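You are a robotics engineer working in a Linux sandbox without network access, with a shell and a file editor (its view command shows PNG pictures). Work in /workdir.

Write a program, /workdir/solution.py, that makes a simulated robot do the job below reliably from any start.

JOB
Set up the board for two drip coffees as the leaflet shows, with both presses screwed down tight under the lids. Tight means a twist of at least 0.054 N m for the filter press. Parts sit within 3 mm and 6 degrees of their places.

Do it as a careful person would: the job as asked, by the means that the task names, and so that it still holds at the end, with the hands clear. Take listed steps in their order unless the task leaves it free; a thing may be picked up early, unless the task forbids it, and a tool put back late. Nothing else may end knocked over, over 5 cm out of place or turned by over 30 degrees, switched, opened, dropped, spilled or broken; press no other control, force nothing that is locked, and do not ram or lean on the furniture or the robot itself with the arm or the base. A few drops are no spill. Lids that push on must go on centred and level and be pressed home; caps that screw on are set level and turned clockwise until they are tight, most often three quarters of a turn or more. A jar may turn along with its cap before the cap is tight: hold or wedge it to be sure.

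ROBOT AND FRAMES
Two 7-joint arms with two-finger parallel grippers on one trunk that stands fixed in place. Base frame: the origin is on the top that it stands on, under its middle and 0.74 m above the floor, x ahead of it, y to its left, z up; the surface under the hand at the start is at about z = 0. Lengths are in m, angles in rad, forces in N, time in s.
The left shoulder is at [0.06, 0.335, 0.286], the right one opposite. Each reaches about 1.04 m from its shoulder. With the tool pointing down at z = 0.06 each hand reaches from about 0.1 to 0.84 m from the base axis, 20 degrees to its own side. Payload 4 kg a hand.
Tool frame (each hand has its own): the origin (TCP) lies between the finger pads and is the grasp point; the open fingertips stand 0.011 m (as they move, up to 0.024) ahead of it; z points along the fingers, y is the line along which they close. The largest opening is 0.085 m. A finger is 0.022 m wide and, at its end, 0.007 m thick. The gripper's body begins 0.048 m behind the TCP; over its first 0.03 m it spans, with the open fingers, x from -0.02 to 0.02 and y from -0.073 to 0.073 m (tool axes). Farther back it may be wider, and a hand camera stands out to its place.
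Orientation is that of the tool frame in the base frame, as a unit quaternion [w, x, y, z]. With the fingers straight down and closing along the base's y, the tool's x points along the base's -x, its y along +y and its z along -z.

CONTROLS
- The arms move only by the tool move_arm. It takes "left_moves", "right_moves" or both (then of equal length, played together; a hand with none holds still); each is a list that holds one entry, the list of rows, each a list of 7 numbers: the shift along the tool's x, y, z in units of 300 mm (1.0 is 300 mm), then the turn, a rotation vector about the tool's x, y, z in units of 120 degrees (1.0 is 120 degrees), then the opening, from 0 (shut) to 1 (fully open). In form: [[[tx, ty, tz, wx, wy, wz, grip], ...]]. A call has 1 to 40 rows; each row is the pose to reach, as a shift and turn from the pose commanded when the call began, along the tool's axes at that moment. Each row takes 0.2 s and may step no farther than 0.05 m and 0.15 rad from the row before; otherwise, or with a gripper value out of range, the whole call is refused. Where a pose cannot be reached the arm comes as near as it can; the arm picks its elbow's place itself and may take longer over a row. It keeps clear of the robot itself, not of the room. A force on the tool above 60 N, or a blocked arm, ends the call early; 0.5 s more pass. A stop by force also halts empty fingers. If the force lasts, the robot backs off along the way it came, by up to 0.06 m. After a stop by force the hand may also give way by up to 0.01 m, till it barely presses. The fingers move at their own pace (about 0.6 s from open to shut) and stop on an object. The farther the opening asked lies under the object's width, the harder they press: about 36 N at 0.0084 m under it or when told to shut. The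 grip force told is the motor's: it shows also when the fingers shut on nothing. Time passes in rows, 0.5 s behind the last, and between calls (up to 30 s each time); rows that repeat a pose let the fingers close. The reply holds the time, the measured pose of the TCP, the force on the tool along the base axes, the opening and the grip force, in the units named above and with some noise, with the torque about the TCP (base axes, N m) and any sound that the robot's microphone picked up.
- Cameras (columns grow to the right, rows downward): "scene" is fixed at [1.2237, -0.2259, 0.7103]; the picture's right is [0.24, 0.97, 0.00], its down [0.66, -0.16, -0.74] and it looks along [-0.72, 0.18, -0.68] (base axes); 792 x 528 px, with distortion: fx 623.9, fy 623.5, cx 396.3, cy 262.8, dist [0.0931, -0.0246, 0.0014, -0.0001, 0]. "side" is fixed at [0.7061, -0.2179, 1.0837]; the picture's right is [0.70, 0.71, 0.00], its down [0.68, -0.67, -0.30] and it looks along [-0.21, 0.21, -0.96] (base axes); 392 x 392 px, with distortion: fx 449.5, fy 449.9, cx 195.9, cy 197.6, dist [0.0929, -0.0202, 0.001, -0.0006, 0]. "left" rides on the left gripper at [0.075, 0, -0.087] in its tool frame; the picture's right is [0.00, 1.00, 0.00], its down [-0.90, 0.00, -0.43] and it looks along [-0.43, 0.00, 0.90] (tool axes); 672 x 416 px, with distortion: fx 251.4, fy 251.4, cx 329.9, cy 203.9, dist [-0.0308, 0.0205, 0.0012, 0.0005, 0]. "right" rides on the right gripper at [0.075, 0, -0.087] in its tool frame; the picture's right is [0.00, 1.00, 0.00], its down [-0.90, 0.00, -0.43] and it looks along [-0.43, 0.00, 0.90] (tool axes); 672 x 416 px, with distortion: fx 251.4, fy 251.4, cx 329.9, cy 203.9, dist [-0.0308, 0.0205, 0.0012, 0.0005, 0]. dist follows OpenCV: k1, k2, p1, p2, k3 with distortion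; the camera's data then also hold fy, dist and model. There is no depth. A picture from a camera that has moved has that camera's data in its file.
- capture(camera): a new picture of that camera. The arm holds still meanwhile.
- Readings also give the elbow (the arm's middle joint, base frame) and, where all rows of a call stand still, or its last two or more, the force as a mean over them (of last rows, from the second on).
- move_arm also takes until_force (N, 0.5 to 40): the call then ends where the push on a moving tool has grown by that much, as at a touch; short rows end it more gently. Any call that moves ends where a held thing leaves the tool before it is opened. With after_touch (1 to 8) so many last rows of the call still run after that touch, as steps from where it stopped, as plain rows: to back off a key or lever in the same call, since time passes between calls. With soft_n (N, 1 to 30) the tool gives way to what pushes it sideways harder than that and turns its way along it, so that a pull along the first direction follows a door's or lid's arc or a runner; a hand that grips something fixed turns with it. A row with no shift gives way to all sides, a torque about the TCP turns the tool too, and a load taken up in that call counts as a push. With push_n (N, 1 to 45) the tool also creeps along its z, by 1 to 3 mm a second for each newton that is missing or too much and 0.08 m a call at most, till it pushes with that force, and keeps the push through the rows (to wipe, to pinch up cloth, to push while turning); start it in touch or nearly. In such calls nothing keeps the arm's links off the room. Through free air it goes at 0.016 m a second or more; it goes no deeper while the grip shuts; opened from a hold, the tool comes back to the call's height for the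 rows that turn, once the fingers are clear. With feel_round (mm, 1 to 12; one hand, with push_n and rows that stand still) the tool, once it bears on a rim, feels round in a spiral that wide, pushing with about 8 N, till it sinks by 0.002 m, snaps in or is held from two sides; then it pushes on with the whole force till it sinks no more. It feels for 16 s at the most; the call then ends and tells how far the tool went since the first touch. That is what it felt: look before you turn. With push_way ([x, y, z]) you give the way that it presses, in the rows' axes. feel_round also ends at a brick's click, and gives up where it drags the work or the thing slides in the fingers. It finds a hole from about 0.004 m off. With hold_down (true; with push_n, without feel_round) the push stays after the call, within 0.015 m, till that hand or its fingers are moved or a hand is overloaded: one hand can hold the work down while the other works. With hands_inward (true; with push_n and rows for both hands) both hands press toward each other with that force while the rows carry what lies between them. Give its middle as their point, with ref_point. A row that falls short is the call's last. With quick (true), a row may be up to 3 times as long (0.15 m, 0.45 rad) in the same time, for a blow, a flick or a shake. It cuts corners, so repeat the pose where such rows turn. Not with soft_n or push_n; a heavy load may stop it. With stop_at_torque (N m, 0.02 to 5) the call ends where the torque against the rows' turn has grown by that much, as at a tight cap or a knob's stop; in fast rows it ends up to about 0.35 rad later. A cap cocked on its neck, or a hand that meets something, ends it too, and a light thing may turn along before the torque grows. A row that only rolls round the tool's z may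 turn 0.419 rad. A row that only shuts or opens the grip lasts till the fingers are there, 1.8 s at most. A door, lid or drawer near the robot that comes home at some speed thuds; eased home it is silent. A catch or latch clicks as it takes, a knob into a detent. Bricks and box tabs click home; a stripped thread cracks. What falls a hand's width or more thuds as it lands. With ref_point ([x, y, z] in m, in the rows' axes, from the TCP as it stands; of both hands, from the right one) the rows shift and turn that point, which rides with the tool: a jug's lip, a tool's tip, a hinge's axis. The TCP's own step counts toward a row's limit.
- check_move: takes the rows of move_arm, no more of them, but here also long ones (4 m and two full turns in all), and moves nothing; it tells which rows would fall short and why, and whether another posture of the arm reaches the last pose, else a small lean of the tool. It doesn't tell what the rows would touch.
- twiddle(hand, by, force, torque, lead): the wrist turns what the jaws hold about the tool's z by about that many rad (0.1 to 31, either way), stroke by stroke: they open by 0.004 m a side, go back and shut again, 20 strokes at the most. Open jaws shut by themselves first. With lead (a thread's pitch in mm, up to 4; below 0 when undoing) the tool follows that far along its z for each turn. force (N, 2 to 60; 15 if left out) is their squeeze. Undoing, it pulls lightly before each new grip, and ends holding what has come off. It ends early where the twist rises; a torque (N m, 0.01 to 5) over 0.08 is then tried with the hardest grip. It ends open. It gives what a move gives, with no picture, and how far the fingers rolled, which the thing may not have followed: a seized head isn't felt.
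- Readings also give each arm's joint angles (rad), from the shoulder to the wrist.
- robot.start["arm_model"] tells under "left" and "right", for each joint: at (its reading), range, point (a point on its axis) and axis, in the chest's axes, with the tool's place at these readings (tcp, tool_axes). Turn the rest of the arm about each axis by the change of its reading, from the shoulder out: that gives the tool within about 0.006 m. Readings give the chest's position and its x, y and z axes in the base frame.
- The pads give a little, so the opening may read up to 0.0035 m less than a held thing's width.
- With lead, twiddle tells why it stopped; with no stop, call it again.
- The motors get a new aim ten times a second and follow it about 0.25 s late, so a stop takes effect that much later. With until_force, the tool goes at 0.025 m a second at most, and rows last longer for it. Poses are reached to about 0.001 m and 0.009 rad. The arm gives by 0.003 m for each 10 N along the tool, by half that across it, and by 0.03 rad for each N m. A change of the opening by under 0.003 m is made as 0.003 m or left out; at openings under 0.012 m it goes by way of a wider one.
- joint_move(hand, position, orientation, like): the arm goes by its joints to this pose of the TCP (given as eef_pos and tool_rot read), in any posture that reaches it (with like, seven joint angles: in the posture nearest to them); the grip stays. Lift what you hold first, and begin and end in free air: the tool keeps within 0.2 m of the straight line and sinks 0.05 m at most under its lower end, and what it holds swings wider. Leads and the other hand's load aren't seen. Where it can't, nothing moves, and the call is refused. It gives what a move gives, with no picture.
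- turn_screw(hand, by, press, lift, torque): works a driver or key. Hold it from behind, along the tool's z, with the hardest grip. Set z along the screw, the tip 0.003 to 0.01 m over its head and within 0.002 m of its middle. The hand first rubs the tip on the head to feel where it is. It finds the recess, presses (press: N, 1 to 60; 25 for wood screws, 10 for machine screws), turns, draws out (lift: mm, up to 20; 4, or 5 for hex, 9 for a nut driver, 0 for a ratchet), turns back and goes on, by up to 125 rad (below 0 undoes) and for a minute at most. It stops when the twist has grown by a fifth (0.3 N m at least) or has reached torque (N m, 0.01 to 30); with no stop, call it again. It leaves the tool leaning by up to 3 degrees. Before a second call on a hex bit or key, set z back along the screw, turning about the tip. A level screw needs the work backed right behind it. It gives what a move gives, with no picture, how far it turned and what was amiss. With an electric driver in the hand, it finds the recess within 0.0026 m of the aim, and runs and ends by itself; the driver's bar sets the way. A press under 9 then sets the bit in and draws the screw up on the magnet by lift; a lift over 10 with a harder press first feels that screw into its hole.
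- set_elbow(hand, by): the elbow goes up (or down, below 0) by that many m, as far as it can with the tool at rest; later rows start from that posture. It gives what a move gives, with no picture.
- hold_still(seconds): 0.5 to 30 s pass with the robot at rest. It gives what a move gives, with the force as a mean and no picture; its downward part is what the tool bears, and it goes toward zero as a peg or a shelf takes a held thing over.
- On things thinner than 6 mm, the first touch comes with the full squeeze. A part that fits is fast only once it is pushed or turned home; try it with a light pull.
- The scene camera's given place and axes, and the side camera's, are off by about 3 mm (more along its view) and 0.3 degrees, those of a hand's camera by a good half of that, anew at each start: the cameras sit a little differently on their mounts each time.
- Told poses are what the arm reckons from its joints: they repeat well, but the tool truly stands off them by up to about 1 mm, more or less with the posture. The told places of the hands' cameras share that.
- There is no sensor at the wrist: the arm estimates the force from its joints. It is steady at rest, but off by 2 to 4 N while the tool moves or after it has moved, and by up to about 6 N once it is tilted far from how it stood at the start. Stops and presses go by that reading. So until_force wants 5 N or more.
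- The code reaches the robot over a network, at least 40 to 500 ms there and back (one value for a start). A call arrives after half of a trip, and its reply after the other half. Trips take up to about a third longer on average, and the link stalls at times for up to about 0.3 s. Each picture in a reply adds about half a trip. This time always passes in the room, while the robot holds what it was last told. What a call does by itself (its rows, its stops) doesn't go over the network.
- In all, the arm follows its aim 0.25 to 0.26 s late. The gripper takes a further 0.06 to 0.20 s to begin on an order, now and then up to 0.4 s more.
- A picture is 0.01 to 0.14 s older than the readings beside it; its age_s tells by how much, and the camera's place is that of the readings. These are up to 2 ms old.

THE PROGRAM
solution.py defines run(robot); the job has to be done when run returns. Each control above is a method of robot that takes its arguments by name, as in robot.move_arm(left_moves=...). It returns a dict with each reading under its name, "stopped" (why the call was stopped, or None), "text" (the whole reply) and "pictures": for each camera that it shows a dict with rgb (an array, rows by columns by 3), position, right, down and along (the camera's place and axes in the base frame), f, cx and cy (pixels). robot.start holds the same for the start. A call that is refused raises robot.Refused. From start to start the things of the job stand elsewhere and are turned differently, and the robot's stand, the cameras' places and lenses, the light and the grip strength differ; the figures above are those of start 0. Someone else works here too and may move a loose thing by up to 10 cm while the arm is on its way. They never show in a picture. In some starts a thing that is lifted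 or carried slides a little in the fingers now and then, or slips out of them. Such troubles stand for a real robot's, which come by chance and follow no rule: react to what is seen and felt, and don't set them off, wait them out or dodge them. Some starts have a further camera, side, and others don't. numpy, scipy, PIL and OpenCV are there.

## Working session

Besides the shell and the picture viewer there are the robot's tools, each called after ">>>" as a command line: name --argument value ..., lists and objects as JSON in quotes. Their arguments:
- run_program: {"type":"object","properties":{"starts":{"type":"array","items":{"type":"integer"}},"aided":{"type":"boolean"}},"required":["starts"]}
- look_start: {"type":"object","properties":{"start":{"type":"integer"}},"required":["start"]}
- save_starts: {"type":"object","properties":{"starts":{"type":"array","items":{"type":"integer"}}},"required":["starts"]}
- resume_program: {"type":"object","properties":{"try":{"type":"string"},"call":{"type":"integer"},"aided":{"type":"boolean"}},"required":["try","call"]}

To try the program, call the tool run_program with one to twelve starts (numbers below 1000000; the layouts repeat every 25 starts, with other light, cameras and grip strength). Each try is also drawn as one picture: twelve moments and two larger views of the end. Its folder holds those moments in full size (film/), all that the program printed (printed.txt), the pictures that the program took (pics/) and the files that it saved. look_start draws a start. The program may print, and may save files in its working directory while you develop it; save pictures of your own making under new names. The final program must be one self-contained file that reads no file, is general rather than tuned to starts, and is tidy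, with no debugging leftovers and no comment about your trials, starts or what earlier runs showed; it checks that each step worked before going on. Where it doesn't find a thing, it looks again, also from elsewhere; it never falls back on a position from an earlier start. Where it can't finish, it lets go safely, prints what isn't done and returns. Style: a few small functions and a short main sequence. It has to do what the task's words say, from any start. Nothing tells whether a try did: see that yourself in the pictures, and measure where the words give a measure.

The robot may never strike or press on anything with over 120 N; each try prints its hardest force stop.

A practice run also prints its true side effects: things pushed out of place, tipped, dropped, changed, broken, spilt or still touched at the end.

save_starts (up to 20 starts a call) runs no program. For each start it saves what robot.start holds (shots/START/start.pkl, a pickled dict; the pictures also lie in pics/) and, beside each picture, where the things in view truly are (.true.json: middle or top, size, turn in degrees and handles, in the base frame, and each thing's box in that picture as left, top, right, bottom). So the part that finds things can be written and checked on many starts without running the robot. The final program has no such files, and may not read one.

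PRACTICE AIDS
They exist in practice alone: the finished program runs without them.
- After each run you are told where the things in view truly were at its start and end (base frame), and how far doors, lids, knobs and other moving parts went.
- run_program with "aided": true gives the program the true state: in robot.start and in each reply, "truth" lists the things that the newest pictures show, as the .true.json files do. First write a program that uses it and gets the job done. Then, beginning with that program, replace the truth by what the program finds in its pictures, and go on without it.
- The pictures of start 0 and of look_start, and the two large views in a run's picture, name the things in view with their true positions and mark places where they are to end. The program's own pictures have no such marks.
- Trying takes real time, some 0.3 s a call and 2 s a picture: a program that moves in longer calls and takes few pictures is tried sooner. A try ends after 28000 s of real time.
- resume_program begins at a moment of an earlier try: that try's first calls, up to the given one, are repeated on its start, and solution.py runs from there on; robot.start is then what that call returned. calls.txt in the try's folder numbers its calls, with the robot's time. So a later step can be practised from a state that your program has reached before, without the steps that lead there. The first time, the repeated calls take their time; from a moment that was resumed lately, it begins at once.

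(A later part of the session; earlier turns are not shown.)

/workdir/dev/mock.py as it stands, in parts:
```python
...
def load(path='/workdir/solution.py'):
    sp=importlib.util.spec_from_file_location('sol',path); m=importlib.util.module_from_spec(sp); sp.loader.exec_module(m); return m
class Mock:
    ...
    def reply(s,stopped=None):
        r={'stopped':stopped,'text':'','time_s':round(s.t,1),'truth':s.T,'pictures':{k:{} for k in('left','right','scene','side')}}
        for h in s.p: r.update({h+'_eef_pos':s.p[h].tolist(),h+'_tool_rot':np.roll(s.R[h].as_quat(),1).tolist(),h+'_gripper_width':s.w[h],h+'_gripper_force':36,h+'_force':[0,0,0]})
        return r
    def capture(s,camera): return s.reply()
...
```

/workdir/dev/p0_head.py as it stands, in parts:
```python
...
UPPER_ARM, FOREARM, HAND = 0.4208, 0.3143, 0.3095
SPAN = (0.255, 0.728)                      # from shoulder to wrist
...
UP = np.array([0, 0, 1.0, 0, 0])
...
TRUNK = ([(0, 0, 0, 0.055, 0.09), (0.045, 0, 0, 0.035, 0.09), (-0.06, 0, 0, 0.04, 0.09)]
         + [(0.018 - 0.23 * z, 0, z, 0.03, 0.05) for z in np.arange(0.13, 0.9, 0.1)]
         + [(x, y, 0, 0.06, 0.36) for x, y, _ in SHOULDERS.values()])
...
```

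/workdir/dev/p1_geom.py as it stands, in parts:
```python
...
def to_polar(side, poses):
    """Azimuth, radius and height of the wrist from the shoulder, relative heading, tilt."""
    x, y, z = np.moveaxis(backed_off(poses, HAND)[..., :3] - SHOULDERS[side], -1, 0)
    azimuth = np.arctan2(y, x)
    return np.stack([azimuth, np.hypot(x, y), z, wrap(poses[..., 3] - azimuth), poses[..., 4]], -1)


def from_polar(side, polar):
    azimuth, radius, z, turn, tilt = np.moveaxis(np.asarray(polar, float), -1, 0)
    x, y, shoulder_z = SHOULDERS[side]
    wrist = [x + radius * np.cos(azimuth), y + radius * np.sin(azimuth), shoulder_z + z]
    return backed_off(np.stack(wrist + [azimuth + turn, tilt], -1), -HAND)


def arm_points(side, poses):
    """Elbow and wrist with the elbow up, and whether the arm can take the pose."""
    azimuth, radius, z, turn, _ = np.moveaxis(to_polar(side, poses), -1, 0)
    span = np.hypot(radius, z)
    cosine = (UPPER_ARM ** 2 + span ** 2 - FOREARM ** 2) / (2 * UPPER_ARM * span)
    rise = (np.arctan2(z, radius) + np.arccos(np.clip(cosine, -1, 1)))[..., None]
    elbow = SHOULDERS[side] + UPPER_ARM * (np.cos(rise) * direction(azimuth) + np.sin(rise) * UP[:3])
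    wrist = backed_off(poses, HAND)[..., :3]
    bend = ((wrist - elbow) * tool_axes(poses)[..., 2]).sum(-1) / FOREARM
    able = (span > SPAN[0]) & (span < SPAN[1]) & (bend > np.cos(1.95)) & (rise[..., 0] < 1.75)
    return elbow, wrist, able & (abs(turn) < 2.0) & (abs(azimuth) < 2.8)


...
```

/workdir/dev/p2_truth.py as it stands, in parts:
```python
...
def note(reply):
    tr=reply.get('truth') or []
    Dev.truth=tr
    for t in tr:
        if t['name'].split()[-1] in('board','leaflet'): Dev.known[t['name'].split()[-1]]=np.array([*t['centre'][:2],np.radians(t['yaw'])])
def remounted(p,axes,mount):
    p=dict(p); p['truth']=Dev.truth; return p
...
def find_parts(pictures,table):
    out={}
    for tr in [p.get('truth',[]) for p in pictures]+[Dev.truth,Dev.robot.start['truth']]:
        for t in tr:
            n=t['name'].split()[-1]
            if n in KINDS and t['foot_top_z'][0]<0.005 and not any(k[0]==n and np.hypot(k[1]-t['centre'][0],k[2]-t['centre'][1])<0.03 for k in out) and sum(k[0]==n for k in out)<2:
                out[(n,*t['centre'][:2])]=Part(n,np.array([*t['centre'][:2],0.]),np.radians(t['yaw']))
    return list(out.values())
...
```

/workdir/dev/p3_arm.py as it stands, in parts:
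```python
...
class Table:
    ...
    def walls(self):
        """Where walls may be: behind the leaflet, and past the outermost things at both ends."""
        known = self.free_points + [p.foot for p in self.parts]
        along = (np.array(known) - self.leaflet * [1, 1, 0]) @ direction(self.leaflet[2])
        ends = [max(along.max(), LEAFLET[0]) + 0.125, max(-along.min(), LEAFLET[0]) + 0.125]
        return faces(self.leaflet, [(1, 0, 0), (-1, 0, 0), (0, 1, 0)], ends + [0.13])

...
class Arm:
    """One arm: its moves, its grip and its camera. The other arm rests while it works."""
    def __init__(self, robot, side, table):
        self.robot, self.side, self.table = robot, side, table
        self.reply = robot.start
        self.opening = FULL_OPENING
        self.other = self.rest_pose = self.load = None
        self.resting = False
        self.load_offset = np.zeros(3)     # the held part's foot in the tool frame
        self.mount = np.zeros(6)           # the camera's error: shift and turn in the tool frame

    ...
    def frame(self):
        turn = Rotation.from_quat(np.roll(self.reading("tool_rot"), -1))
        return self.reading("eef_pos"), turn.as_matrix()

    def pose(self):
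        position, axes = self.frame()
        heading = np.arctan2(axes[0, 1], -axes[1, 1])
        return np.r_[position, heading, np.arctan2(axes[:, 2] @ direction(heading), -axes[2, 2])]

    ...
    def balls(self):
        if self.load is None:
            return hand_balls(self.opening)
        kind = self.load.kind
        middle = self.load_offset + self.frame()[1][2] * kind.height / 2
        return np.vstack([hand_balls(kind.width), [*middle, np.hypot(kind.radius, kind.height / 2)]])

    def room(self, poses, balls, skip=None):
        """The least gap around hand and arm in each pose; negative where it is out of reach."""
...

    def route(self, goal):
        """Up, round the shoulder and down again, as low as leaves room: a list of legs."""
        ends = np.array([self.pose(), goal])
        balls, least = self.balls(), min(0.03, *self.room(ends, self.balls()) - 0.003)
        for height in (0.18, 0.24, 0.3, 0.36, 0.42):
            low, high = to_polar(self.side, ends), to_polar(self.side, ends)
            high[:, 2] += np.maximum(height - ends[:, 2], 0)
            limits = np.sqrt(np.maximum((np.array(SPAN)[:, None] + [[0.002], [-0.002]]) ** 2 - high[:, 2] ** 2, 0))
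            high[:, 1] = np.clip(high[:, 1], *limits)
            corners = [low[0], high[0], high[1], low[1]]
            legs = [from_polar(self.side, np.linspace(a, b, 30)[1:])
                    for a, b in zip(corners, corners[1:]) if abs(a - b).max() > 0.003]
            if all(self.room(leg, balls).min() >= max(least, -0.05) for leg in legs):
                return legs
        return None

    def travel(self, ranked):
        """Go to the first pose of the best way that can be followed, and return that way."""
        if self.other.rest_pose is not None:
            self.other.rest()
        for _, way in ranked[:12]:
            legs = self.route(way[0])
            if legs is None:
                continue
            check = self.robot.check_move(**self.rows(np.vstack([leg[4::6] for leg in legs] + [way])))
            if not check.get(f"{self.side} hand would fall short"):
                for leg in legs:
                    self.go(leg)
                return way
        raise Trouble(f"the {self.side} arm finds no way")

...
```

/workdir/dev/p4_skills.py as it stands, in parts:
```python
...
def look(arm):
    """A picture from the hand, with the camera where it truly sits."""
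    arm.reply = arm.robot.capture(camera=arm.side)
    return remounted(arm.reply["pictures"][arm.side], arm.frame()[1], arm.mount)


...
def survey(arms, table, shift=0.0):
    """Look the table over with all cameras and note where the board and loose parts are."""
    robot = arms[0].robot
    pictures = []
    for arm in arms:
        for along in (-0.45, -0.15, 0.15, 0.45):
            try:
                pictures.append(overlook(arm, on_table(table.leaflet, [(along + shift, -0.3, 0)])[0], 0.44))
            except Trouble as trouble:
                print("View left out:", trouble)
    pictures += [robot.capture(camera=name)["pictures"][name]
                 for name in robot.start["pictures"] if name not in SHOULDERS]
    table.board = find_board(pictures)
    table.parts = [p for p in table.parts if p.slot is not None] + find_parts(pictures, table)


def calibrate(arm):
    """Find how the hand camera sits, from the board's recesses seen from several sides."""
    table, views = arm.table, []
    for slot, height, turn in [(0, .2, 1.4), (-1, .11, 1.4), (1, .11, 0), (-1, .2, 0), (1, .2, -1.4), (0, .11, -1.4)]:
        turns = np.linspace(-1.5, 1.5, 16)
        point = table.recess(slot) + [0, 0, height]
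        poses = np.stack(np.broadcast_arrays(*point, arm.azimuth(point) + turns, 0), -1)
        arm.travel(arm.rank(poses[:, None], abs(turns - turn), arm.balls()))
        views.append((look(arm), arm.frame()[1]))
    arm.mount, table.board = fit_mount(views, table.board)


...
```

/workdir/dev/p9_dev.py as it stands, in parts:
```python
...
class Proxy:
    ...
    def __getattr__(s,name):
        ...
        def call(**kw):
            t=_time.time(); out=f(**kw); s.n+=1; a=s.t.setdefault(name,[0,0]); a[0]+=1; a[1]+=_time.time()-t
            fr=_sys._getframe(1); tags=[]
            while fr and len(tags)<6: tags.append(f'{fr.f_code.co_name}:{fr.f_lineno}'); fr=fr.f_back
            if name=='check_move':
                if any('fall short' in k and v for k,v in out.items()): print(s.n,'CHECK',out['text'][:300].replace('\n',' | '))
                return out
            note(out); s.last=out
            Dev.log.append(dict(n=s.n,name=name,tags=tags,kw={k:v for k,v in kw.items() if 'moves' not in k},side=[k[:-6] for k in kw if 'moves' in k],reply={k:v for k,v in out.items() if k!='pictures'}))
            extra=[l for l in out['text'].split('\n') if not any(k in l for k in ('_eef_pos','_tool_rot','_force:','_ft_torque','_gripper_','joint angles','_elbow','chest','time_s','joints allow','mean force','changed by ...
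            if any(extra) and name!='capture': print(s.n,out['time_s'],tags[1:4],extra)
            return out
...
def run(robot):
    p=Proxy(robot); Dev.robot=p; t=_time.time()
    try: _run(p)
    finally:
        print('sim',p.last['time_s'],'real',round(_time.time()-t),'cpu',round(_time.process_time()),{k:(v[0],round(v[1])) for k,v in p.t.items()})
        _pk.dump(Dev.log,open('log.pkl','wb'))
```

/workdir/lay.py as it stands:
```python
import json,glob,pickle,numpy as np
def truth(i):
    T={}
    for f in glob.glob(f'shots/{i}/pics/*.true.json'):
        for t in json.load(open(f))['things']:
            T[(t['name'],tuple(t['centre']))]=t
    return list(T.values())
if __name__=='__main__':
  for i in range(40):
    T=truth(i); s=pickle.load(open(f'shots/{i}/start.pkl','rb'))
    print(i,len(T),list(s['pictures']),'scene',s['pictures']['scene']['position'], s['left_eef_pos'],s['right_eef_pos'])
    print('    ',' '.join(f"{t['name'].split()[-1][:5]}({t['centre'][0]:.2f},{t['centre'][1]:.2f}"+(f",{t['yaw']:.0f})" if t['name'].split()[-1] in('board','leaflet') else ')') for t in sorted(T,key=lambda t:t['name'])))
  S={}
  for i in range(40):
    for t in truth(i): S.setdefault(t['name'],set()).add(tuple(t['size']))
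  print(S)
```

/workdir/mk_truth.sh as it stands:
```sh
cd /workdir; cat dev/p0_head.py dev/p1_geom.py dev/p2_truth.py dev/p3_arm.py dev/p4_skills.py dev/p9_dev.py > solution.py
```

```bash
cd /workdir && cat > dev/dbg.py <<'E'
import sys; sys.path.insert(0,'/workdir/dev')
from mock import *
import io,contextlib,traceback
np.set_printoptions(precision=3,suppress=True,linewidth=200)
for i in map(int,sys.argv[1:]):
    S=load(); m=Mock(i,S); ot=S.Arm.travel; out=[]
    def tr(s,ranked):
        try: return ot(s,ranked)
        except S.Trouble:
            out.append(f"{i} {[f.name for f in traceback.extract_stack()][-4:-1]} {s.side} n={len(ranked)} from {s.pose()} load {s.load and s.load.name}")
            if ranked:
                g=ranked[0][1][0]; out.append(f'   goal {g} ends {s.room(np.array([s.pose(),g]),s.balls())}')
                orr=s.room; rec=[]
                def rm(p,b,skip=None):
                    r=orr(p,b,skip)
                    if len(p)>2: k=r.argmin(); rec.append(f'{r.min():.3f}@{k}{S.to_polar(s.side,p[k]) if r.min()<-0.5 else p[k]}')
                    return r
                s.room=rm; s.route(g); del s.room; out.append('   '+' '.join(rec[:9]))
            raise SystemExit
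    S.Arm.travel=tr
    try:
        with contextlib.redirect_stdout(io.StringIO()): S.run(m)
    except SystemExit: pass
    print('\n'.join(out))
E
python3 dev/dbg.py 2 3 4 7 8 9 10 15 17 18 21
```

```text
2 ['install', 'fetch', 'set_aside'] right n=81 from [ 0.91  -0.086  0.148  0.28   0.663] load chamber
   goal [0.231 0.073 0.148 1.675 0.66 ] ends [-0.075  0.072]
   -0.075@0[ 0.91  -0.086  0.149  0.28   0.663] -0.075@0[ 0.91  -0.086  0.151  0.28   0.663] -0.074@0[ 0.909 -0.086  0.153  0.28   0.663] -0.073@0[ 0.908 -0.086  0.155  0.28   0.663] -0.072@0[ 0.907 -0.086  0.158  0.28   0.663]
3 ['install', 'fetch', 'set_aside'] left n=72 from [ 0.944 -0.001  0.157 -0.358  0.89 ] load glass
   goal [ 0.366 -0.036  0.157 -0.365  0.89 ] ends [-0.105  0.051]
   -0.105@0[ 0.944 -0.001  0.158 -0.358  0.89 ] -0.105@0[ 0.944 -0.001  0.16  -0.358  0.89 ] -0.105@0[ 0.944 -0.001  0.162 -0.358  0.89 ] -0.104@0[ 0.943 -0.001  0.164 -0.358  0.89 ] -0.103@0[ 0.942 -0.     0.166 -0.358  0.89 ]
4 ['install', 'fetch', 'set_aside'] left n=219 from [ 0.825  0.121  0.14  -0.267  0.349] load lid
   goal [ 0.317  0.054  0.14  -0.82   0.35 ] ends [-0.076  0.096]
   -0.076@0[ 0.825  0.121  0.141 -0.267  0.349] -0.076@0[ 0.825  0.121  0.143 -0.267  0.349] -0.075@0[ 0.824  0.121  0.145 -0.267  0.349] -0.074@0[ 0.823  0.122  0.147 -0.267  0.349] -0.073@0[ 0.822  0.122  0.149 -0.267  0.349]
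7 ['install', 'fetch', 'pick'] right n=39 from [ 0.633 -0.243  0.866  0.15   1.571] load None
   goal [-0.077 -0.123  0.146  3.955  0.   ] ends [0.069 0.039]
   -0.041@20[-0.074 -0.046  0.312  2.906  0.433] -0.031@20[-0.074 -0.046  0.356  2.906  0.433] -0.026@19[-0.066 -0.023  0.416  2.774  0.487] -0.029@20[-0.074 -0.046  0.443  2.906  0.433] -0.015@21[-0.079 -0.066  0.475  3.037  0.379]
8 ['install', 'fetch', 'set_aside'] left n=325 from [ 0.813  0.016  0.14  -0.394  0.349] load lid
   goal [ 0.218 -0.088  0.14  -1.21   0.35 ] ends [-0.108  0.092]
   -0.107@0[ 0.813  0.017  0.141 -0.394  0.349] -0.107@0[ 0.813  0.017  0.143 -0.394  0.349] -0.106@0[ 0.812  0.017  0.145 -0.394  0.349] -0.105@0[ 0.811  0.018  0.147 -0.394  0.349] -0.104@0[ 0.81   0.018  0.149 -0.394  0.349]
9 ['install', 'fetch', 'pick'] right n=21 from [0.196 0.106 0.168 0.868 0.   ] load None
   goal [-0.144 -0.082  0.156  1.629  0.175] ends [0.07  0.021]
   0.071@0[0.196 0.106 0.168 0.868 0.   ] -0.068@18[-0.072  0.016  0.179  1.367  0.114] 0.073@0[0.196 0.106 0.17  0.868 0.   ] -0.073@18[-0.072  0.016  0.239  1.367  0.114] 0.075@0[0.196 0.106 0.172 0.868 0.   ] -0.074@18[-0.072  0.016  0.299  1.367  0.114] 0.077@0[0.196 0.106 0.174 0.868 0.   ] -0.057@19[-0.082  0.007  0.359  1.393  0.12 ] 0.079@0[0.196 0.106 0.176 0.868 0.   ]
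10 ['install', 'fetch', 'pick'] right n=31 from [ 0.652 -0.103  0.232 -0.446  0.   ] load None
   goal [0.02  0.14  0.149 1.656 0.   ] ends [0.066 0.032]
   0.021@26[0.062 0.153 0.184 1.511 0.   ] 0.066@28[ 0.652 -0.103  0.24  -0.446  0.   ] 0.021@26[0.062 0.153 0.24  1.511 0.   ] 0.066@7[ 0.652 -0.103  0.251 -0.446  0.   ] 0.015@24[0.106 0.162 0.3   1.366 0.   ] 0.062@14[ 0.643 -0.106  0.298 -0.446  0.   ] 0.013@26[0.062 0.152 0.36  1.511 0.   ] -1.000@25[ 0.367  0.581  0.424 -0.813  0.   ]
15 ['run', 'run', 'calibrate'] right n=16 from [ 0.044 -0.088  0.309  1.636 -0.   ] load None
   goal [0.273 0.22  0.2   2.501 0.   ] ends [0.042 0.048]
   0.016@6[ 0.073 -0.004  0.283  1.845 -0.   ] 0.021@5[ 0.068 -0.016  0.295  1.815 -0.   ] 0.021@5[ 0.068 -0.016  0.307  1.815 -0.   ] 0.042@0[ 0.044 -0.088  0.311  1.636 -0.   ] 0.015@28[0.273 0.22  0.36  2.501 0.   ] 0.042@0[ 0.044 -0.088  0.313  1.636 -0.   ] -1.000@27[ 1.216  0.563  0.444  1.255 -0.   ]
17 ['run', 'survey', 'overlook'] left n=0 from [ 0.639  0.33   0.866 -0.     1.571] load None
18 ['run', 'survey', 'overlook'] left n=0 from [ 0.614  0.159  0.866 -0.3    1.571] load None
21 ['install', 'fetch', 'set_aside'] left n=260 from [ 0.312  0.568  0.137  0.757 -0.   ] load lid
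   goal [ 0.36  -0.075  0.137 -0.932  0.   ] ends [-0.151  0.064]
   -0.151@0[ 0.312  0.568  0.139  0.757 -0.   ] -0.151@0[ 0.312  0.568  0.141  0.757 -0.   ] -0.151@0[ 0.312  0.568  0.143  0.757 -0.   ] -0.151@0[ 0.312  0.568  0.145  0.757 -0.   ] -0.151@0[ 0.312  0.568  0.147  0.757 -0.   ]
```

```bash
cd /workdir && python3 - <<'E'
s=open('dev/p3_arm.py').read()
a=s.index('    def route(self, goal):'); b=s.index('    def travel(')
s=s[:a]+'''    def route(self, goal):
        """Up, round the shoulder and down, as low and as straight as leaves room: a list of legs."""
        ends, balls = np.array([self.pose(), goal]), self.balls()
        start, end = to_polar(self.side, ends)
        enough = min(0.03, self.room(ends, balls).min() - 0.003)
        best, best_room = None, min(0.008, enough)
        middle = np.minimum(np.arange(40), np.arange(40)[::-1]).clip(0, 5) / 5
        for pull in (0, 0.1, 0.5):
            for height in (0.18, 0.24, 0.3, 0.36, 0.42):
                first, last = within_span([start, end] + np.maximum(height - ends[:, 2:3], 0) * UP)
                sweep = np.linspace(first, last, 40)
                sweep[:, 1] -= pull * middle * min(abs(first[0] - last[0]), 1)
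                legs = [np.linspace(start, first, 10), sweep, np.linspace(last, end, 10)]
                legs = [from_polar(self.side, within_span(leg)) for leg in legs if np.ptp(leg, axis=0).max() > 0.004]
                room = min([self.room(leg, balls).min() for leg in legs], default=1)
                if room >= enough:
                    return legs
                if room > best_room:
                    best, best_room = legs, room
        return best

'''+s[b:]
s=s.replace("leg[4::6] for leg in legs","leg[4::5] for leg in legs")
s=s.replace("        known = self.free_points + [p.foot for p in self.parts]\n        along = (np.array(known)","        along = (np.array(self.free_points)")
open('dev/p3_arm.py','w').write(s)
s=open('dev/p1_geom.py').read()
s=s.replace('''def arm_points(''','''def within_span(polar):
    """Polar poses with the radius cut to what the arm spans without leaning backwards."""
    polar = np.array(polar)
    z = polar[:, 2]
    near, far, upright = np.sqrt(np.maximum(
        [(SPAN[0] + 0.001) ** 2 - z ** 2, (SPAN[1] - 0.001) ** 2 - z ** 2, FOREARM ** 2 - (z - 0.415) ** 2], 0))
    polar[:, 1] = np.clip(polar[:, 1], np.maximum(near, upright - 0.07), far)
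    return polar


def arm_points(''')
open('dev/p1_geom.py','w').write(s)
s=open('dev/p0_head.py').read()
s=s.replace("(0.018 - 0.23 * z, 0, z, 0.03, 0.05) for z in np.arange(0.13, 0.9, 0.1)","(0.018 - 0.23 * z, 0, z, 0.024, 0.03) for z in np.arange(0.11, 0.8, 0.06)")
open('dev/p0_head.py','w').write(s)
s=open('dev/p4_skills.py').read()
s=s.replace("+ find_parts(pictures, table)\n","+ find_parts(pictures, table)\n    table.free_points += [p.foot for p in table.parts]\n")
open('dev/p4_skills.py','w').write(s)
E
sh mk_truth.sh; python3 dev/mock.py $(seq 0 24) 2>&1 | cut -c1-260
```

```text
0 892 3s 0.132 glass(0.78,0.13):l10/-0 plate(0.21,-0.13):l-0/-0 plate(0.70,0.04):l-0/-0 rroll2.8 press(0.84,-0.04):r30/-0 rroll2.8 lid(0.76,-0.13):r10/-0
1 852 3s 0.125 glass(0.71,-0.03):r10/-0 chamber(0.88,-0.15):r30/-0 rroll2.8 press(0.68,0.08):l-0/-0 rroll2.8 lid(0.80,0.04):l20/-0
2 839 2s 0.124 plate(0.83,0.22):l20/-0 chamber(0.92,-0.08):r38/-0 lroll2.8 lroll2.8 lid(0.74,-0.09):r10/-0
3 872 3s 0.136 glass(0.95,-0.00):l51/-0 chamber(0.16,0.22):r0/-14 lroll2.8 press(0.67,-0.17):r0/-0 lroll2.8 lid(0.77,-0.12):r10/-0
4 865 3s 0.139 glass(0.94,-0.05):r45/-0 plate(0.72,-0.02):r10/-0 rroll2.8 rroll2.8 lid(0.17,-0.15):l-0/-0 lid(0.83,0.12):l20/-0
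5 877 3s 0.137 glass(0.74,0.10):l10/-0 chamber(0.98,-0.14):r45/-0 rroll2.8 press(0.14,-0.20):l-0/21 rroll2.8 lid(0.89,0.09):l30/-0
6 909 3s 0.124 glass(0.72,0.10):l-0/-0 plate(0.78,-0.26):r10/-0 chamber(0.71,-0.02):r10/-0 rroll2.8 press(0.86,0.07):l30/-0 rroll2.8 lid(0.04,-0.14):l-0/-0 lid(0.87,-0.04):r30/-0
7 899 4s 0.128 tin(0.76,-0.06):r10/-0 chamber(-0.08,-0.12):r-0/-62 lroll2.8 press(0.68,-0.05):r0/-0 lroll2.8 lid(0.77,0.06):l10/-0 lid(0.08,0.21):l-30/-0
8 930 3s 0.125 glass(0.99,-0.07):r51/-0 plate(0.25,0.20):r0/-0 plate(0.90,0.23):l30/-0 chamber(0.74,-0.08):r10/-14 lroll2.8 lroll2.8 lid(0.07,0.19):r0/-62 lid(0.82,0.01):l20/-0
9 913 4s 0.129 glass(0.67,0.06):l0/-0 glass(-0.14,-0.07):r10/-69 chamber(0.78,0.03):l20/-0 rroll2.8 press(0.59,0.15):l-0/-0 rroll2.8 lid(-0.09,0.08):l-0/-103
10 849 3s 0.135 plate(0.18,-0.18):l-0/-0 chamber(0.76,0.03):l10/-0 rroll2.8 rroll2.8 lid(0.86,0.05):l30/-0
11 863 3s 0.138 tin(0.28,-0.28):l0/-0 plate(0.67,0.04):l0/-0 rroll2.8 press(0.78,0.16):l10/-0 rroll2.8 lid(0.84,-0.17):r20/-0
12 846 3s 0.125 plate(0.23,0.16):r0/-0 plate(0.78,0.23):l10/-0 lroll2.8 press(0.72,0.08):l10/-0 lroll2.8 lid(0.72,-0.11):r-0/-0
13 885 3s 0.123 glass(0.08,0.09):r-0/-0 glass(0.92,-0.08):r38/-0 plate(0.75,0.12):l10/-0 lroll2.8 press(0.22,0.22):r-0/-0 lroll2.8 lid(0.83,0.01):l30/-0
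14 849 3s 0.135 chamber(0.77,0.05):r20/-7 rroll2.8 press(0.81,0.20):l20/-0 rroll2.8 lid(0.06,-0.10):l0/-0 lid(0.88,-0.03):r30/-0
15 1002 3s 0.125 tin(0.64,0.24):l0/-0 glass(0.58,0.36):l0/-0 plate(0.52,0.53):l-0/-0 chamber(0.67,0.54):l0/-41 rroll2.0 press(0.65,0.42):l0/-0 rroll2.8 lid(0.36,0.35):l-0/-0 lid(-0.03,-0.14):r-10/34
16 852 3s 0.138 tin(0.09,-0.10):l-0/-0 plate(0.19,-0.22):l0/-0 chamber(0.94,-0.06):r45/-0 rroll2.8 press(0.81,-0.04):r20/-0 rroll2.8
17 818 3s 0.125 glass(0.42,-0.48):r-0/-0 plate(0.18,-0.36):l-10/96 lroll2.8 lroll2.8 lid(0.17,0.34):l-30/-0
     View left out: the left arm finds no way
18 920 3s 0.125 glass(0.23,-0.34):l-0/-0 glass(0.23,0.47):l-10/-14 plate(0.26,-0.21):l-0/-0 rroll2.8 press(0.34,0.47):l-0/-0 rroll2.8 lid(0.48,0.29):l-0/-0
     View left out: the left arm finds no way
     View left out: the right arm finds no way
19 855 3s 0.125 tin(0.72,0.05):l10/-0 plate(0.68,-0.12):r-0/-0 chamber(0.99,0.10):l51/-0 lroll2.8 lroll2.8 lid(0.83,-0.19):r20/-0
20 891 3s 0.124 plate(0.15,0.17):r-0/-0 plate(0.93,0.08):l38/-0 chamber(0.86,-0.14):r30/-0 lroll2.8 press(0.67,-0.05):r0/-0 lroll2.8 lid(0.77,0.22):l10/-0
21 963 4s 0.125 glass(0.51,0.29):l0/-0 plate(0.26,-0.38):r-10/-0 plate(0.18,0.39):r20/62 rroll1.5 rroll2.8 lid(0.31,0.57):l-0/-0 lid(0.19,-0.18):l-0/-0
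22 875 3s 0.129 glass(0.71,-0.03):r10/-0 plate(0.17,-0.14):l0/-0 chamber(0.63,0.11):l0/-0 rroll2.8 press(0.86,0.00):r30/-0 rroll2.8 lid(0.94,-0.20):r38/-0
23 844 2s 0.126 glass(0.71,0.04):r10/-0 chamber(0.82,0.01):r30/-0 rroll2.8 press(0.92,-0.17):r38/-0 rroll2.8 lid(0.93,0.12):l38/-0
24 804 3s 0.138 glass(0.89,0.12):l30/-0 plate(0.74,-0.03):r10/-0 rroll2.8 rroll2.8
```

>>> run_program --starts '[0,9]' --aided true

```text
start 0: the program crashed; ended at 31 s after 9 calls; force stops 0; side effects: none; picture: runs/018_start0/film.png
truly, at the start (base frame, m): coffee serving board middle [0.473, -0.076, 0.01], turned 7.0 degrees; coffee glass middle [0.315, 0.114, 0.036], turned -118.0 degrees; drip plate middle [0.209, -0.133, 0.009], turned 119.0 degrees; filter chamber middle [0.436, 0.058, 0.028], turned 36.0 degrees; filter lid middle [0.075, 0.132, 0.017], turned -52.0 degrees; coffee glass middle [0.779, 0.133, 0.036], turned 116.0 degrees; drip plate middle [0.703, 0.037, 0.009], turned 3.0 degrees; filter chamber middle [0.582, -0.196, 0.028], turned 168.0 degrees; filter lid middle [0.764, -0.133, 0.017], turned -178.0 degrees; condensed milk tin middle [0.618, 0.098, 0.023], turned -72.0 degrees; filter press middle [0.172, 0.119, 0.023], turned 132.0 degrees; filter press middle [0.841, -0.037, 0.023], turned 134.0 degrees; drip coffee leaflet middle [0.463, 0.305, 0.133], turned 6.0 degrees
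truly, at the end (base frame, m): coffee serving board middle [0.473, -0.076, 0.01], turned 7.0 degrees; coffee glass middle [0.315, 0.114, 0.036], turned -118.0 degrees; drip plate middle [0.209, -0.133, 0.009], turned 119.0 degrees; filter chamber middle [0.436, 0.058, 0.028], turned 36.0 degrees; filter lid middle [0.075, 0.132, 0.017], turned -52.0 degrees; coffee glass middle [0.779, 0.133, 0.036], turned 116.0 degrees; drip plate middle [0.703, 0.037, 0.009], turned 3.0 degrees; filter chamber middle [0.582, -0.196, 0.028], turned 168.0 degrees; filter lid middle [0.764, -0.133, 0.017], turned -178.0 degrees; condensed milk tin middle [0.618, 0.098, 0.023], turned -72.0 degrees; filter press middle [0.172, 0.119, 0.023], turned 132.0 degrees; filter press middle [0.841, -0.037, 0.023], turned 134.0 degrees
Traceback (most recent call last):
  File "solution.py", line 726, in run
    try: _run(p)
         ~~~~^^^
  File "solution.py", line 691, in run
    survey([main.other, main], table)
    ~~~~~~^^^^^^^^^^^^^^^^^^^^^^^^^^^
  File "solution.py", line 442, in survey
    pictures.append(overlook(arm, on_table(table.leaflet, [(along + shift, -0.3, 0)])[0], 0.44))
                    ~~~~~~~~^^^^^^^^^^^^^^^^^^^^^^^^^^^^^^^^^^^^^^^^^^^^^^^^^^^^^^^^^^^^^^^^^^^
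  File "solution.py", line 432, in overlook
    return look(arm)
  File "solution.py", line 423, in look
    return remounted(arm.reply["pictures"][arm.side], arm.frame()[1], arm.mount)
                                                      ~~~~~~~~~^^
  File "solution.py", line 280, in frame
    turn = Rotation.from_quat(np.roll(self.reading("tool_rot"), -1))
                                      ~~~~~~~~~~~~^^^^^^^^^^^^
  File "solution.py", line 277, in reading
    return np.array(self.reply[f"{self.side}_{name}"])
                    ~~~~~~~~~~^^^^^^^^^^^^^^^^^^^^^^^
KeyError: 'left_tool_rot'

During handling of the above exception, another exception occurred:

Traceback (most recent call last):
  File "solution.py", line 728, in run
    print('sim',p.last['time_s'],'real',round(_time.time()-t),'cpu',round(_time.process_time()),{k:(v[0],round(v[1])) for k,v in p.t.items()})
                ~~~~~~^^^^^^^^^^
KeyError: 'time_s'

start 9: the program crashed; ended at 28 s after 9 calls; force stops 0; side effects: none; picture: runs/018_start9/film.png
truly, at the start (base frame, m): coffee serving board middle [0.281, 0.109, 0.01], turned -178.0 degrees; coffee glass middle [0.674, 0.063, 0.036], turned 136.0 degrees; drip plate middle [0.488, 0.239, 0.009], turned 130.0 degrees; filter chamber middle [0.779, 0.025, 0.028], turned -36.0 degrees; filter lid middle [0.662, -0.108, 0.017], turned 27.0 degrees; coffee glass middle [-0.145, -0.065, 0.036], turned 110.0 degrees; drip plate middle [0.177, -0.108, 0.009], turned 20.0 degrees; filter chamber middle [0.32, -0.061, 0.028], turned -179.0 degrees; filter lid middle [-0.088, 0.081, 0.017], turned 120.0 degrees; condensed milk tin middle [0.462, -0.041, 0.023], turned 113.0 degrees; filter press middle [0.592,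 0.152, 0.023], turned 26.0 degrees; filter press middle [-0.013, 0.178, 0.023], turned -7.0 degrees; drip coffee leaflet middle [0.405, -0.306, 0.133], turned -174.0 degrees
truly, at the end (base frame, m): coffee serving board middle [0.281, 0.109, 0.01], turned -178.0 degrees; coffee glass middle [0.674, 0.063, 0.036], turned 136.0 degrees; drip plate middle [0.488, 0.239, 0.009], turned 130.0 degrees; filter chamber middle [0.779, 0.025, 0.028], turned -36.0 degrees; filter lid middle [0.662, -0.108, 0.017], turned 27.0 degrees; coffee glass middle [-0.145, -0.065, 0.036], turned 110.0 degrees; drip plate middle [0.177, -0.108, 0.009], turned 20.0 degrees; filter chamber middle [0.32, -0.061, 0.028], turned -179.0 degrees; filter lid middle [-0.088, 0.081, 0.017], turned 120.0 degrees; condensed milk tin middle [0.462, -0.041, 0.023], turned 113.0 degrees; filter press middle [0.592, 0.152, 0.023], turned 26.0 degrees; filter press middle [-0.013, 0.178, 0.023], turned -7.0 degrees
Traceback (most recent call last):
  File "solution.py", line 726, in run
    try: _run(p)
         ~~~~^^^
  File "solution.py", line 691, in run
    survey([main.other, main], table)
    ~~~~~~^^^^^^^^^^^^^^^^^^^^^^^^^^^
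  File "solution.py", line 442, in survey
    pictures.append(overlook(arm, on_table(table.leaflet, [(along + shift, -0.3, 0)])[0], 0.44))
                    ~~~~~~~~^^^^^^^^^^^^^^^^^^^^^^^^^^^^^^^^^^^^^^^^^^^^^^^^^^^^^^^^^^^^^^^^^^^
  File "solution.py", line 432, in overlook
    return look(arm)
  File "solution.py", line 423, in look
    return remounted(arm.reply["pictures"][arm.side], arm.frame()[1], arm.mount)
                                                      ~~~~~~~~~^^
  File "solution.py", line 280, in frame
    turn = Rotation.from_quat(np.roll(self.reading("tool_rot"), -1))
                                      ~~~~~~~~~~~~^^^^^^^^^^^^
  File "solution.py", line 277, in reading
    return np.array(self.reply[f"{self.side}_{name}"])
                    ~~~~~~~~~~^^^^^^^^^^^^^^^^^^^^^^^
KeyError: 'left_tool_rot'

During handling of the above exception, another exception occurred:

Traceback (most recent call last):
  File "solution.py", line 728, in run
    print('sim',p.last['time_s'],'real',round(_time.time()-t),'cpu',round(_time.process_time()),{k:(v[0],round(v[1])) for k,v in p.t.items()})
                ~~~~~~^^^^^^^^^^
KeyError: 'time_s'
```

```bash
cd /workdir && python3 - <<'E'
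s=open('dev/p4_skills.py').read()
s=s.replace('''    arm.reply = arm.robot.capture(camera=arm.side)
    return remounted(arm.reply["pictures"][arm.side], arm.frame()[1], arm.mount)''','''    return remounted(arm.robot.capture(camera=arm.side)["pictures"][arm.side], arm.mount)''')
s=s.replace("views.append((look(arm), arm.frame()[1]))","views.append(look(arm))")
open('dev/p4_skills.py','w').write(s)
s=open('dev/p2_truth.py').read()
s=s.replace("def remounted(p,axes,mount)","def remounted(p,mount)")
open('dev/p2_truth.py','w').write(s)
s=open('dev/p9_dev.py').read()
s=s.replace("note(out); s.last=out","note(out); s.last={**s.last,**out}").replace("print(s.n,out['time_s']","print(s.n,s.last['time_s']")
open('dev/p9_dev.py','w').write(s)
s=open('dev/p3_arm.py').read()
s=s.replace("shift and turn in the tool frame","shift and turn in its own axes")
open('dev/p3_arm.py','w').write(s)
E
sh mk_truth.sh; python3 dev/mock.py 1 2
```

```text
1 852 3s 0.125 glass(0.71,-0.03):r10/-0 chamber(0.88,-0.15):r30/-0 rroll2.8 press(0.68,0.08):l-0/-0 rroll2.8 lid(0.80,0.04):l20/-0
2 839 3s 0.124 plate(0.83,0.22):l20/-0 chamber(0.92,-0.08):r38/-0 lroll2.8 lroll2.8 lid(0.74,-0.09):r10/-0
```

>>> run_program --starts '[0,9]' --aided true

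```text
start 0: the program ran to its end; ended at 1073 s after 836 calls; force stops 0; side effects: none; picture: runs/019_start0/film.png
truly, at the start (base frame, m): coffee serving board middle [0.473, -0.076, 0.01], turned 7.0 degrees; coffee glass middle [0.315, 0.114, 0.036], turned -118.0 degrees; drip plate middle [0.209, -0.133, 0.009], turned 119.0 degrees; filter chamber middle [0.436, 0.058, 0.028], turned 36.0 degrees; filter lid middle [0.075, 0.132, 0.017], turned -52.0 degrees; coffee glass middle [0.779, 0.133, 0.036], turned 116.0 degrees; drip plate middle [0.703, 0.037, 0.009], turned 3.0 degrees; filter chamber middle [0.582, -0.196, 0.028], turned 168.0 degrees; filter lid middle [0.764, -0.133, 0.017], turned -178.0 degrees; condensed milk tin middle [0.618, 0.098, 0.023], turned -72.0 degrees; filter press middle [0.172, 0.119, 0.023], turned 132.0 degrees; filter press middle [0.841, -0.037, 0.023], turned 134.0 degrees; drip coffee leaflet middle [0.463, 0.305, 0.133], turned 6.0 degrees
truly, at the end (base frame, m): coffee serving board middle [0.473, -0.076, 0.01], turned 7.0 degrees; coffee glass middle [0.389, -0.087, 0.048], turned -143.0 degrees; drip plate middle [0.389, -0.088, 0.087], turned 92.0 degrees; filter chamber middle [0.389, -0.089, 0.114], turned -1.0 degrees; filter lid middle [0.39, -0.089, 0.152], turned -103.0 degrees; coffee glass middle [0.557, -0.066, 0.048], turned 46.0 degrees; drip plate middle [0.557, -0.066, 0.087], turned -81.0 degrees; filter chamber middle [0.556, -0.067, 0.114], turned 179.0 degrees; filter lid middle [0.557, -0.067, 0.152], turned -166.0 degrees; condensed milk tin middle [0.474, -0.076, 0.035], turned -71.0 degrees; filter press middle [0.389, -0.089, 0.127], turned 159.0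 degrees; filter press middle [0.556, -0.067, 0.128], turned -54.0 degrees
tin 0 True [1. 0.]
glass -1 True [-0.6 -0.6]
glass 1 True [-0.4 -0.4]
plate -1 True [ 0.4 -0.6]
plate 1 True [-0.4 -0.4]
chamber -1 True [ 0.4 -1.6]
chamber 1 True [-0.4 -0.4]
stroke [160.4   1.  159.4   4.4] [ 0.9  0.2 -1.2] [2.  1.3 0. ]
stroke [160.4   4.4 315.4   4.4] [ 0.2 -0.3 -1.2] [2.1 1.1 0. ]
stroke [160.4   6.4 469.4   6.4] [-0.5  1.1 -1.2] [1.9 1.7 0. ]
stroke [160.4   6.4 623.4   6.4] [ 0.8 -1.  -1.2] [2.3 1.2 0. ]
stroke [160.4   7.4 776.4   7.4] [-0.3  0.8 -1.2] [2.1 1.6 0. ]
stroke [160.4   8.4 928.4   8.4] [-0.1 -0.6 -1.2] [2.1 1.3 0. ]
stroke [ 160.4    9.4 1079.4    9.4] [-0.9  0.4 -1.2] [1.6 1.5 0. ]
stroke [ 160.4   10.4 1229.4   10.4] [ 0.7 -0.8 -1.2] [2.  1.1 0. ]
stroke [ 159.1   11.4 1377.     8. ] [ 0.   0.3 -1.2] [2.  1.2 0. ]
press -1 True [ 0.4 -2.6]
stroke [160.4   2.  158.4   5.4] [ 0.8  0.4 -1.2] [2.1 1.1 0. ]
stroke [160.4   6.4 312.4   6.4] [ 0.3 -0.5 -1.2] [2.3 0.9 0. ]
stroke [160.4   7.4 465.4   7.4] [ 0.5  0.2 -1.2] [2.5 1.  0. ]
stroke [160.4   9.4 616.4   9.4] [ 0.3  0.7 -1.2] [2.7 1.3 0. ]
stroke [160.4  10.4 766.4  10.4] [ 0.3 -0.3 -1.2] [2.8 1.2 0. ]
stroke [160.4  11.4 915.4   8. ] [-0.7 -0.4 -1.2] [2.5 1.  0. ]
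press 1 True [-1.4 -1.4]
lid -1 True [ 1.4 -2.6]
lid 1 True [-0.4 -1.4]
sim 1073.1 real 1138 cpu 7 {'joint_move': (2, 12), 'check_move': (56, 12), 'move_arm': (672, 1036), 'capture': (106, 74)}

start 9: the program ran to its end; ended at 292 s after 254 calls; force stops 0; side effects: ph pot1 is still touched; picture: runs/019_start9/film.png
truly, at the start (base frame, m): coffee serving board middle [0.281, 0.109, 0.01], turned -178.0 degrees; coffee glass middle [0.674, 0.063, 0.036], turned 136.0 degrees; drip plate middle [0.488, 0.239, 0.009], turned 130.0 degrees; filter chamber middle [0.779, 0.025, 0.028], turned -36.0 degrees; filter lid middle [0.662, -0.108, 0.017], turned 27.0 degrees; coffee glass middle [-0.145, -0.065, 0.036], turned 110.0 degrees; drip plate middle [0.177, -0.108, 0.009], turned 20.0 degrees; filter chamber middle [0.32, -0.061, 0.028], turned -179.0 degrees; filter lid middle [-0.088, 0.081, 0.017], turned 120.0 degrees; condensed milk tin middle [0.462, -0.041, 0.023], turned 113.0 degrees; filter press middle [0.592, 0.152, 0.023], turned 26.0 degrees; filter press middle [-0.013, 0.178, 0.023], turned -7.0 degrees; drip coffee leaflet middle [0.405, -0.306, 0.133], turned -174.0 degrees
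truly, at the end (base frame, m): coffee serving board middle [0.281, 0.109, 0.01], turned -178.0 degrees; coffee glass middle [0.366, 0.112, 0.048], turned 133.0 degrees; drip plate middle [0.197, 0.107, 0.023], turned 154.0 degrees; filter chamber middle [0.779, 0.025, 0.028], turned -36.0 degrees; filter lid middle [0.662, -0.108, 0.017], turned 27.0 degrees; coffee glass middle [-0.145, -0.065, 0.036], turned 110.0 degrees; drip plate middle [0.366, 0.111, 0.087], turned 13.0 degrees; filter chamber middle [0.143, 0.078, 0.202], turned -178.0 degrees; filter lid middle [-0.088, 0.081, 0.017], turned 120.0 degrees; condensed milk tin middle [0.281, 0.108, 0.035], turned 141.0 degrees; filter press middle [0.592, 0.152, 0.023], turned 26.0 degrees; filter press middle [-0.013, 0.178, 0.023], turned -7.0 degrees
13', 'move:313', 'go:316'] ['hardest press of base, trunk or arm so far: 68 N', 'stops so far: 3']
224 268.5 ['<genexpr>:313', 'move:313', 'lower:526'] ['hardest press of base, trunk or arm so far: 68 N', 'stops so far: 3']
225 269.7 ['release:535', 'install:675', 'run:695'] ['hardest press of base, trunk or arm so far: 68 N', 'stops so far: 3']
226 271.3 ['<genexpr>:313', 'move:313', 'go:316'] ['hardest press of base, trunk or arm so far: 68 N', 'stops so far: 3']
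plate 1 True [ 0.1 -1. ]
229 273.5 ['<genexpr>:313', 'move:313', 'go:316'] ['hardest press of base, trunk or arm so far: 68 N', 'stops so far: 3']
230 274.4 ['<genexpr>:313', 'move:313', 'go:316'] ['hardest press of base, trunk or arm so far: 68 N', 'stops so far: 3']
232 275.2 ['<genexpr>:313', 'move:313', 'go:316'] ['hardest press of base, trunk or arm so far: 68 N', 'stops so far: 3']
233 276.0 ['<genexpr>:313', 'move:313', 'go:316'] ['hardest press of base, trunk or arm so far: 68 N', 'stops so far: 3']
234 276.8 ['<genexpr>:313', 'move:313', 'go:316'] ['hardest press of base, trunk or arm so far: 68 N', 'stops so far: 3']
235 277.6 ['<genexpr>:313', 'move:313', 'go:316'] ['hardest press of base, trunk or arm so far: 68 N', 'stops so far: 3']
236 282.0 ['<genexpr>:313', 'move:313', 'pick:498'] ['hardest press of base, trunk or arm so far: 68 N', 'stops so far: 3']
237 282.7 ['<genexpr>:313', 'move:313', 'go:316'] ['hardest press of base, trunk or arm so far: 68 N', 'stops so far: 3']
238 283.5 ['<genexpr>:313', 'move:313', 'go:316'] ['hardest press of base, trunk or arm so far: 68 N', 'stops so far: 3']
239 284.3 ['<genexpr>:313', 'move:313', 'go:316'] ['hardest press of base, trunk or arm so far: 68 N', 'stops so far: 3']
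240 285.1 ['<genexpr>:313', 'move:313', 'go:316'] ['hardest press of base, trunk or arm so far: 68 N', 'stops so far: 3']
242 286.9 ['pick:501', 'fetch:575', 'install:669'] ['hardest press of base, trunk or arm so far: 68 N', 'stops so far: 3']
244 288.5 ['<genexpr>:313', 'move:313', 'go:316'] ['hardest press of base, trunk or arm so far: 68 N', 'stops so far: 3']
246 289.4 ['<genexpr>:313', 'move:313', 'go:316'] ['hardest press of base, trunk or arm so far: 68 N', 'stops so far: 3']
247 291.2 ['<genexpr>:313', 'move:313', 'go:316'] ['hardest press of base, trunk or arm so far: 68 N', 'stops so far: 3']
TROUBLE chamber -1 a chamber did not go into its place
sim 291.2 real 278 cpu 5 {'joint_move': (2, 11), 'check_move': (37, 8), 'move_arm': (168, 223), 'capture': (47, 32)}
```

```bash
cd /workdir; grep -v "hardest press" runs/019_start9/printed.txt | cut -c1-400 | head -30; grep -n "hardest press" runs/019_start9/printed.txt | head -8 | cut -c1-500; ls runs/019_start9 runs/019_start0
```

```text
tin 0 True [ 0. -1.]
TROUBLE glass -1 the right arm met something on its way
TROUBLE glass -1 the right arm met something on its way
TROUBLE glass -1 the right arm met something on its way
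glass 1 True [0.1 0. ]
plate -1 False [0. 0.]
plate 1 True [ 0.1 -1. ]
TROUBLE chamber -1 a chamber did not go into its place
sim 291.2 real 278 cpu 5 {'joint_move': (2, 11), 'check_move': (37, 8), 'move_arm': (168, 223), 'capture': (47, 32)}
2:93 116.8 ['<genexpr>:313', 'move:313', 'go:316'] ['the right upper arm leant on something, up to 37 N', 'hardest press of base, trunk or arm so far: 32 N', 'stops so far: 1', 'stopped in row 18 (right hand): the arm was blocked (upper arm on something outside); the commanded pose is now the measured one']
4:95 118.9 ['<genexpr>:313', 'move:313', 'go:316'] ['the right upper arm leant on something, up to 33 N', 'hardest press of base, trunk or arm so far: 32 N', 'stops so far: 1']
5:97 123.9 ['<genexpr>:313', 'move:313', 'go:316'] ['hardest press of base, trunk or arm so far: 32 N', 'stops so far: 1']
6:98 125.4 ['<genexpr>:313', 'move:313', 'go:316'] ['hardest press of base, trunk or arm so far: 32 N', 'stops so far: 1']
7:100 126.3 ['<genexpr>:313', 'move:313', 'go:316'] ['hardest press of base, trunk or arm so far: 32 N', 'stops so far: 1']
8:101 127.1 ['<genexpr>:313', 'move:313', 'go:316'] ['hardest press of base, trunk or arm so far: 32 N', 'stops so far: 1']
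9:102 128.0 ['<genexpr>:313', 'move:313', 'go:316'] ['hardest press of base, trunk or arm so far: 32 N', 'stops so far: 1']
10:103 128.8 ['<genexpr>:313', 'move:313', 'go:316'] ['hardest press of base, trunk or arm so far: 32 N', 'stops so far: 1']
runs/019_start0:
calls.txt
film
film.png
log.pkl
pics
printed.txt
solution.py

runs/019_start9:
calls.txt
film
film.png
log.pkl
pics
printed.txt
solution.py
```

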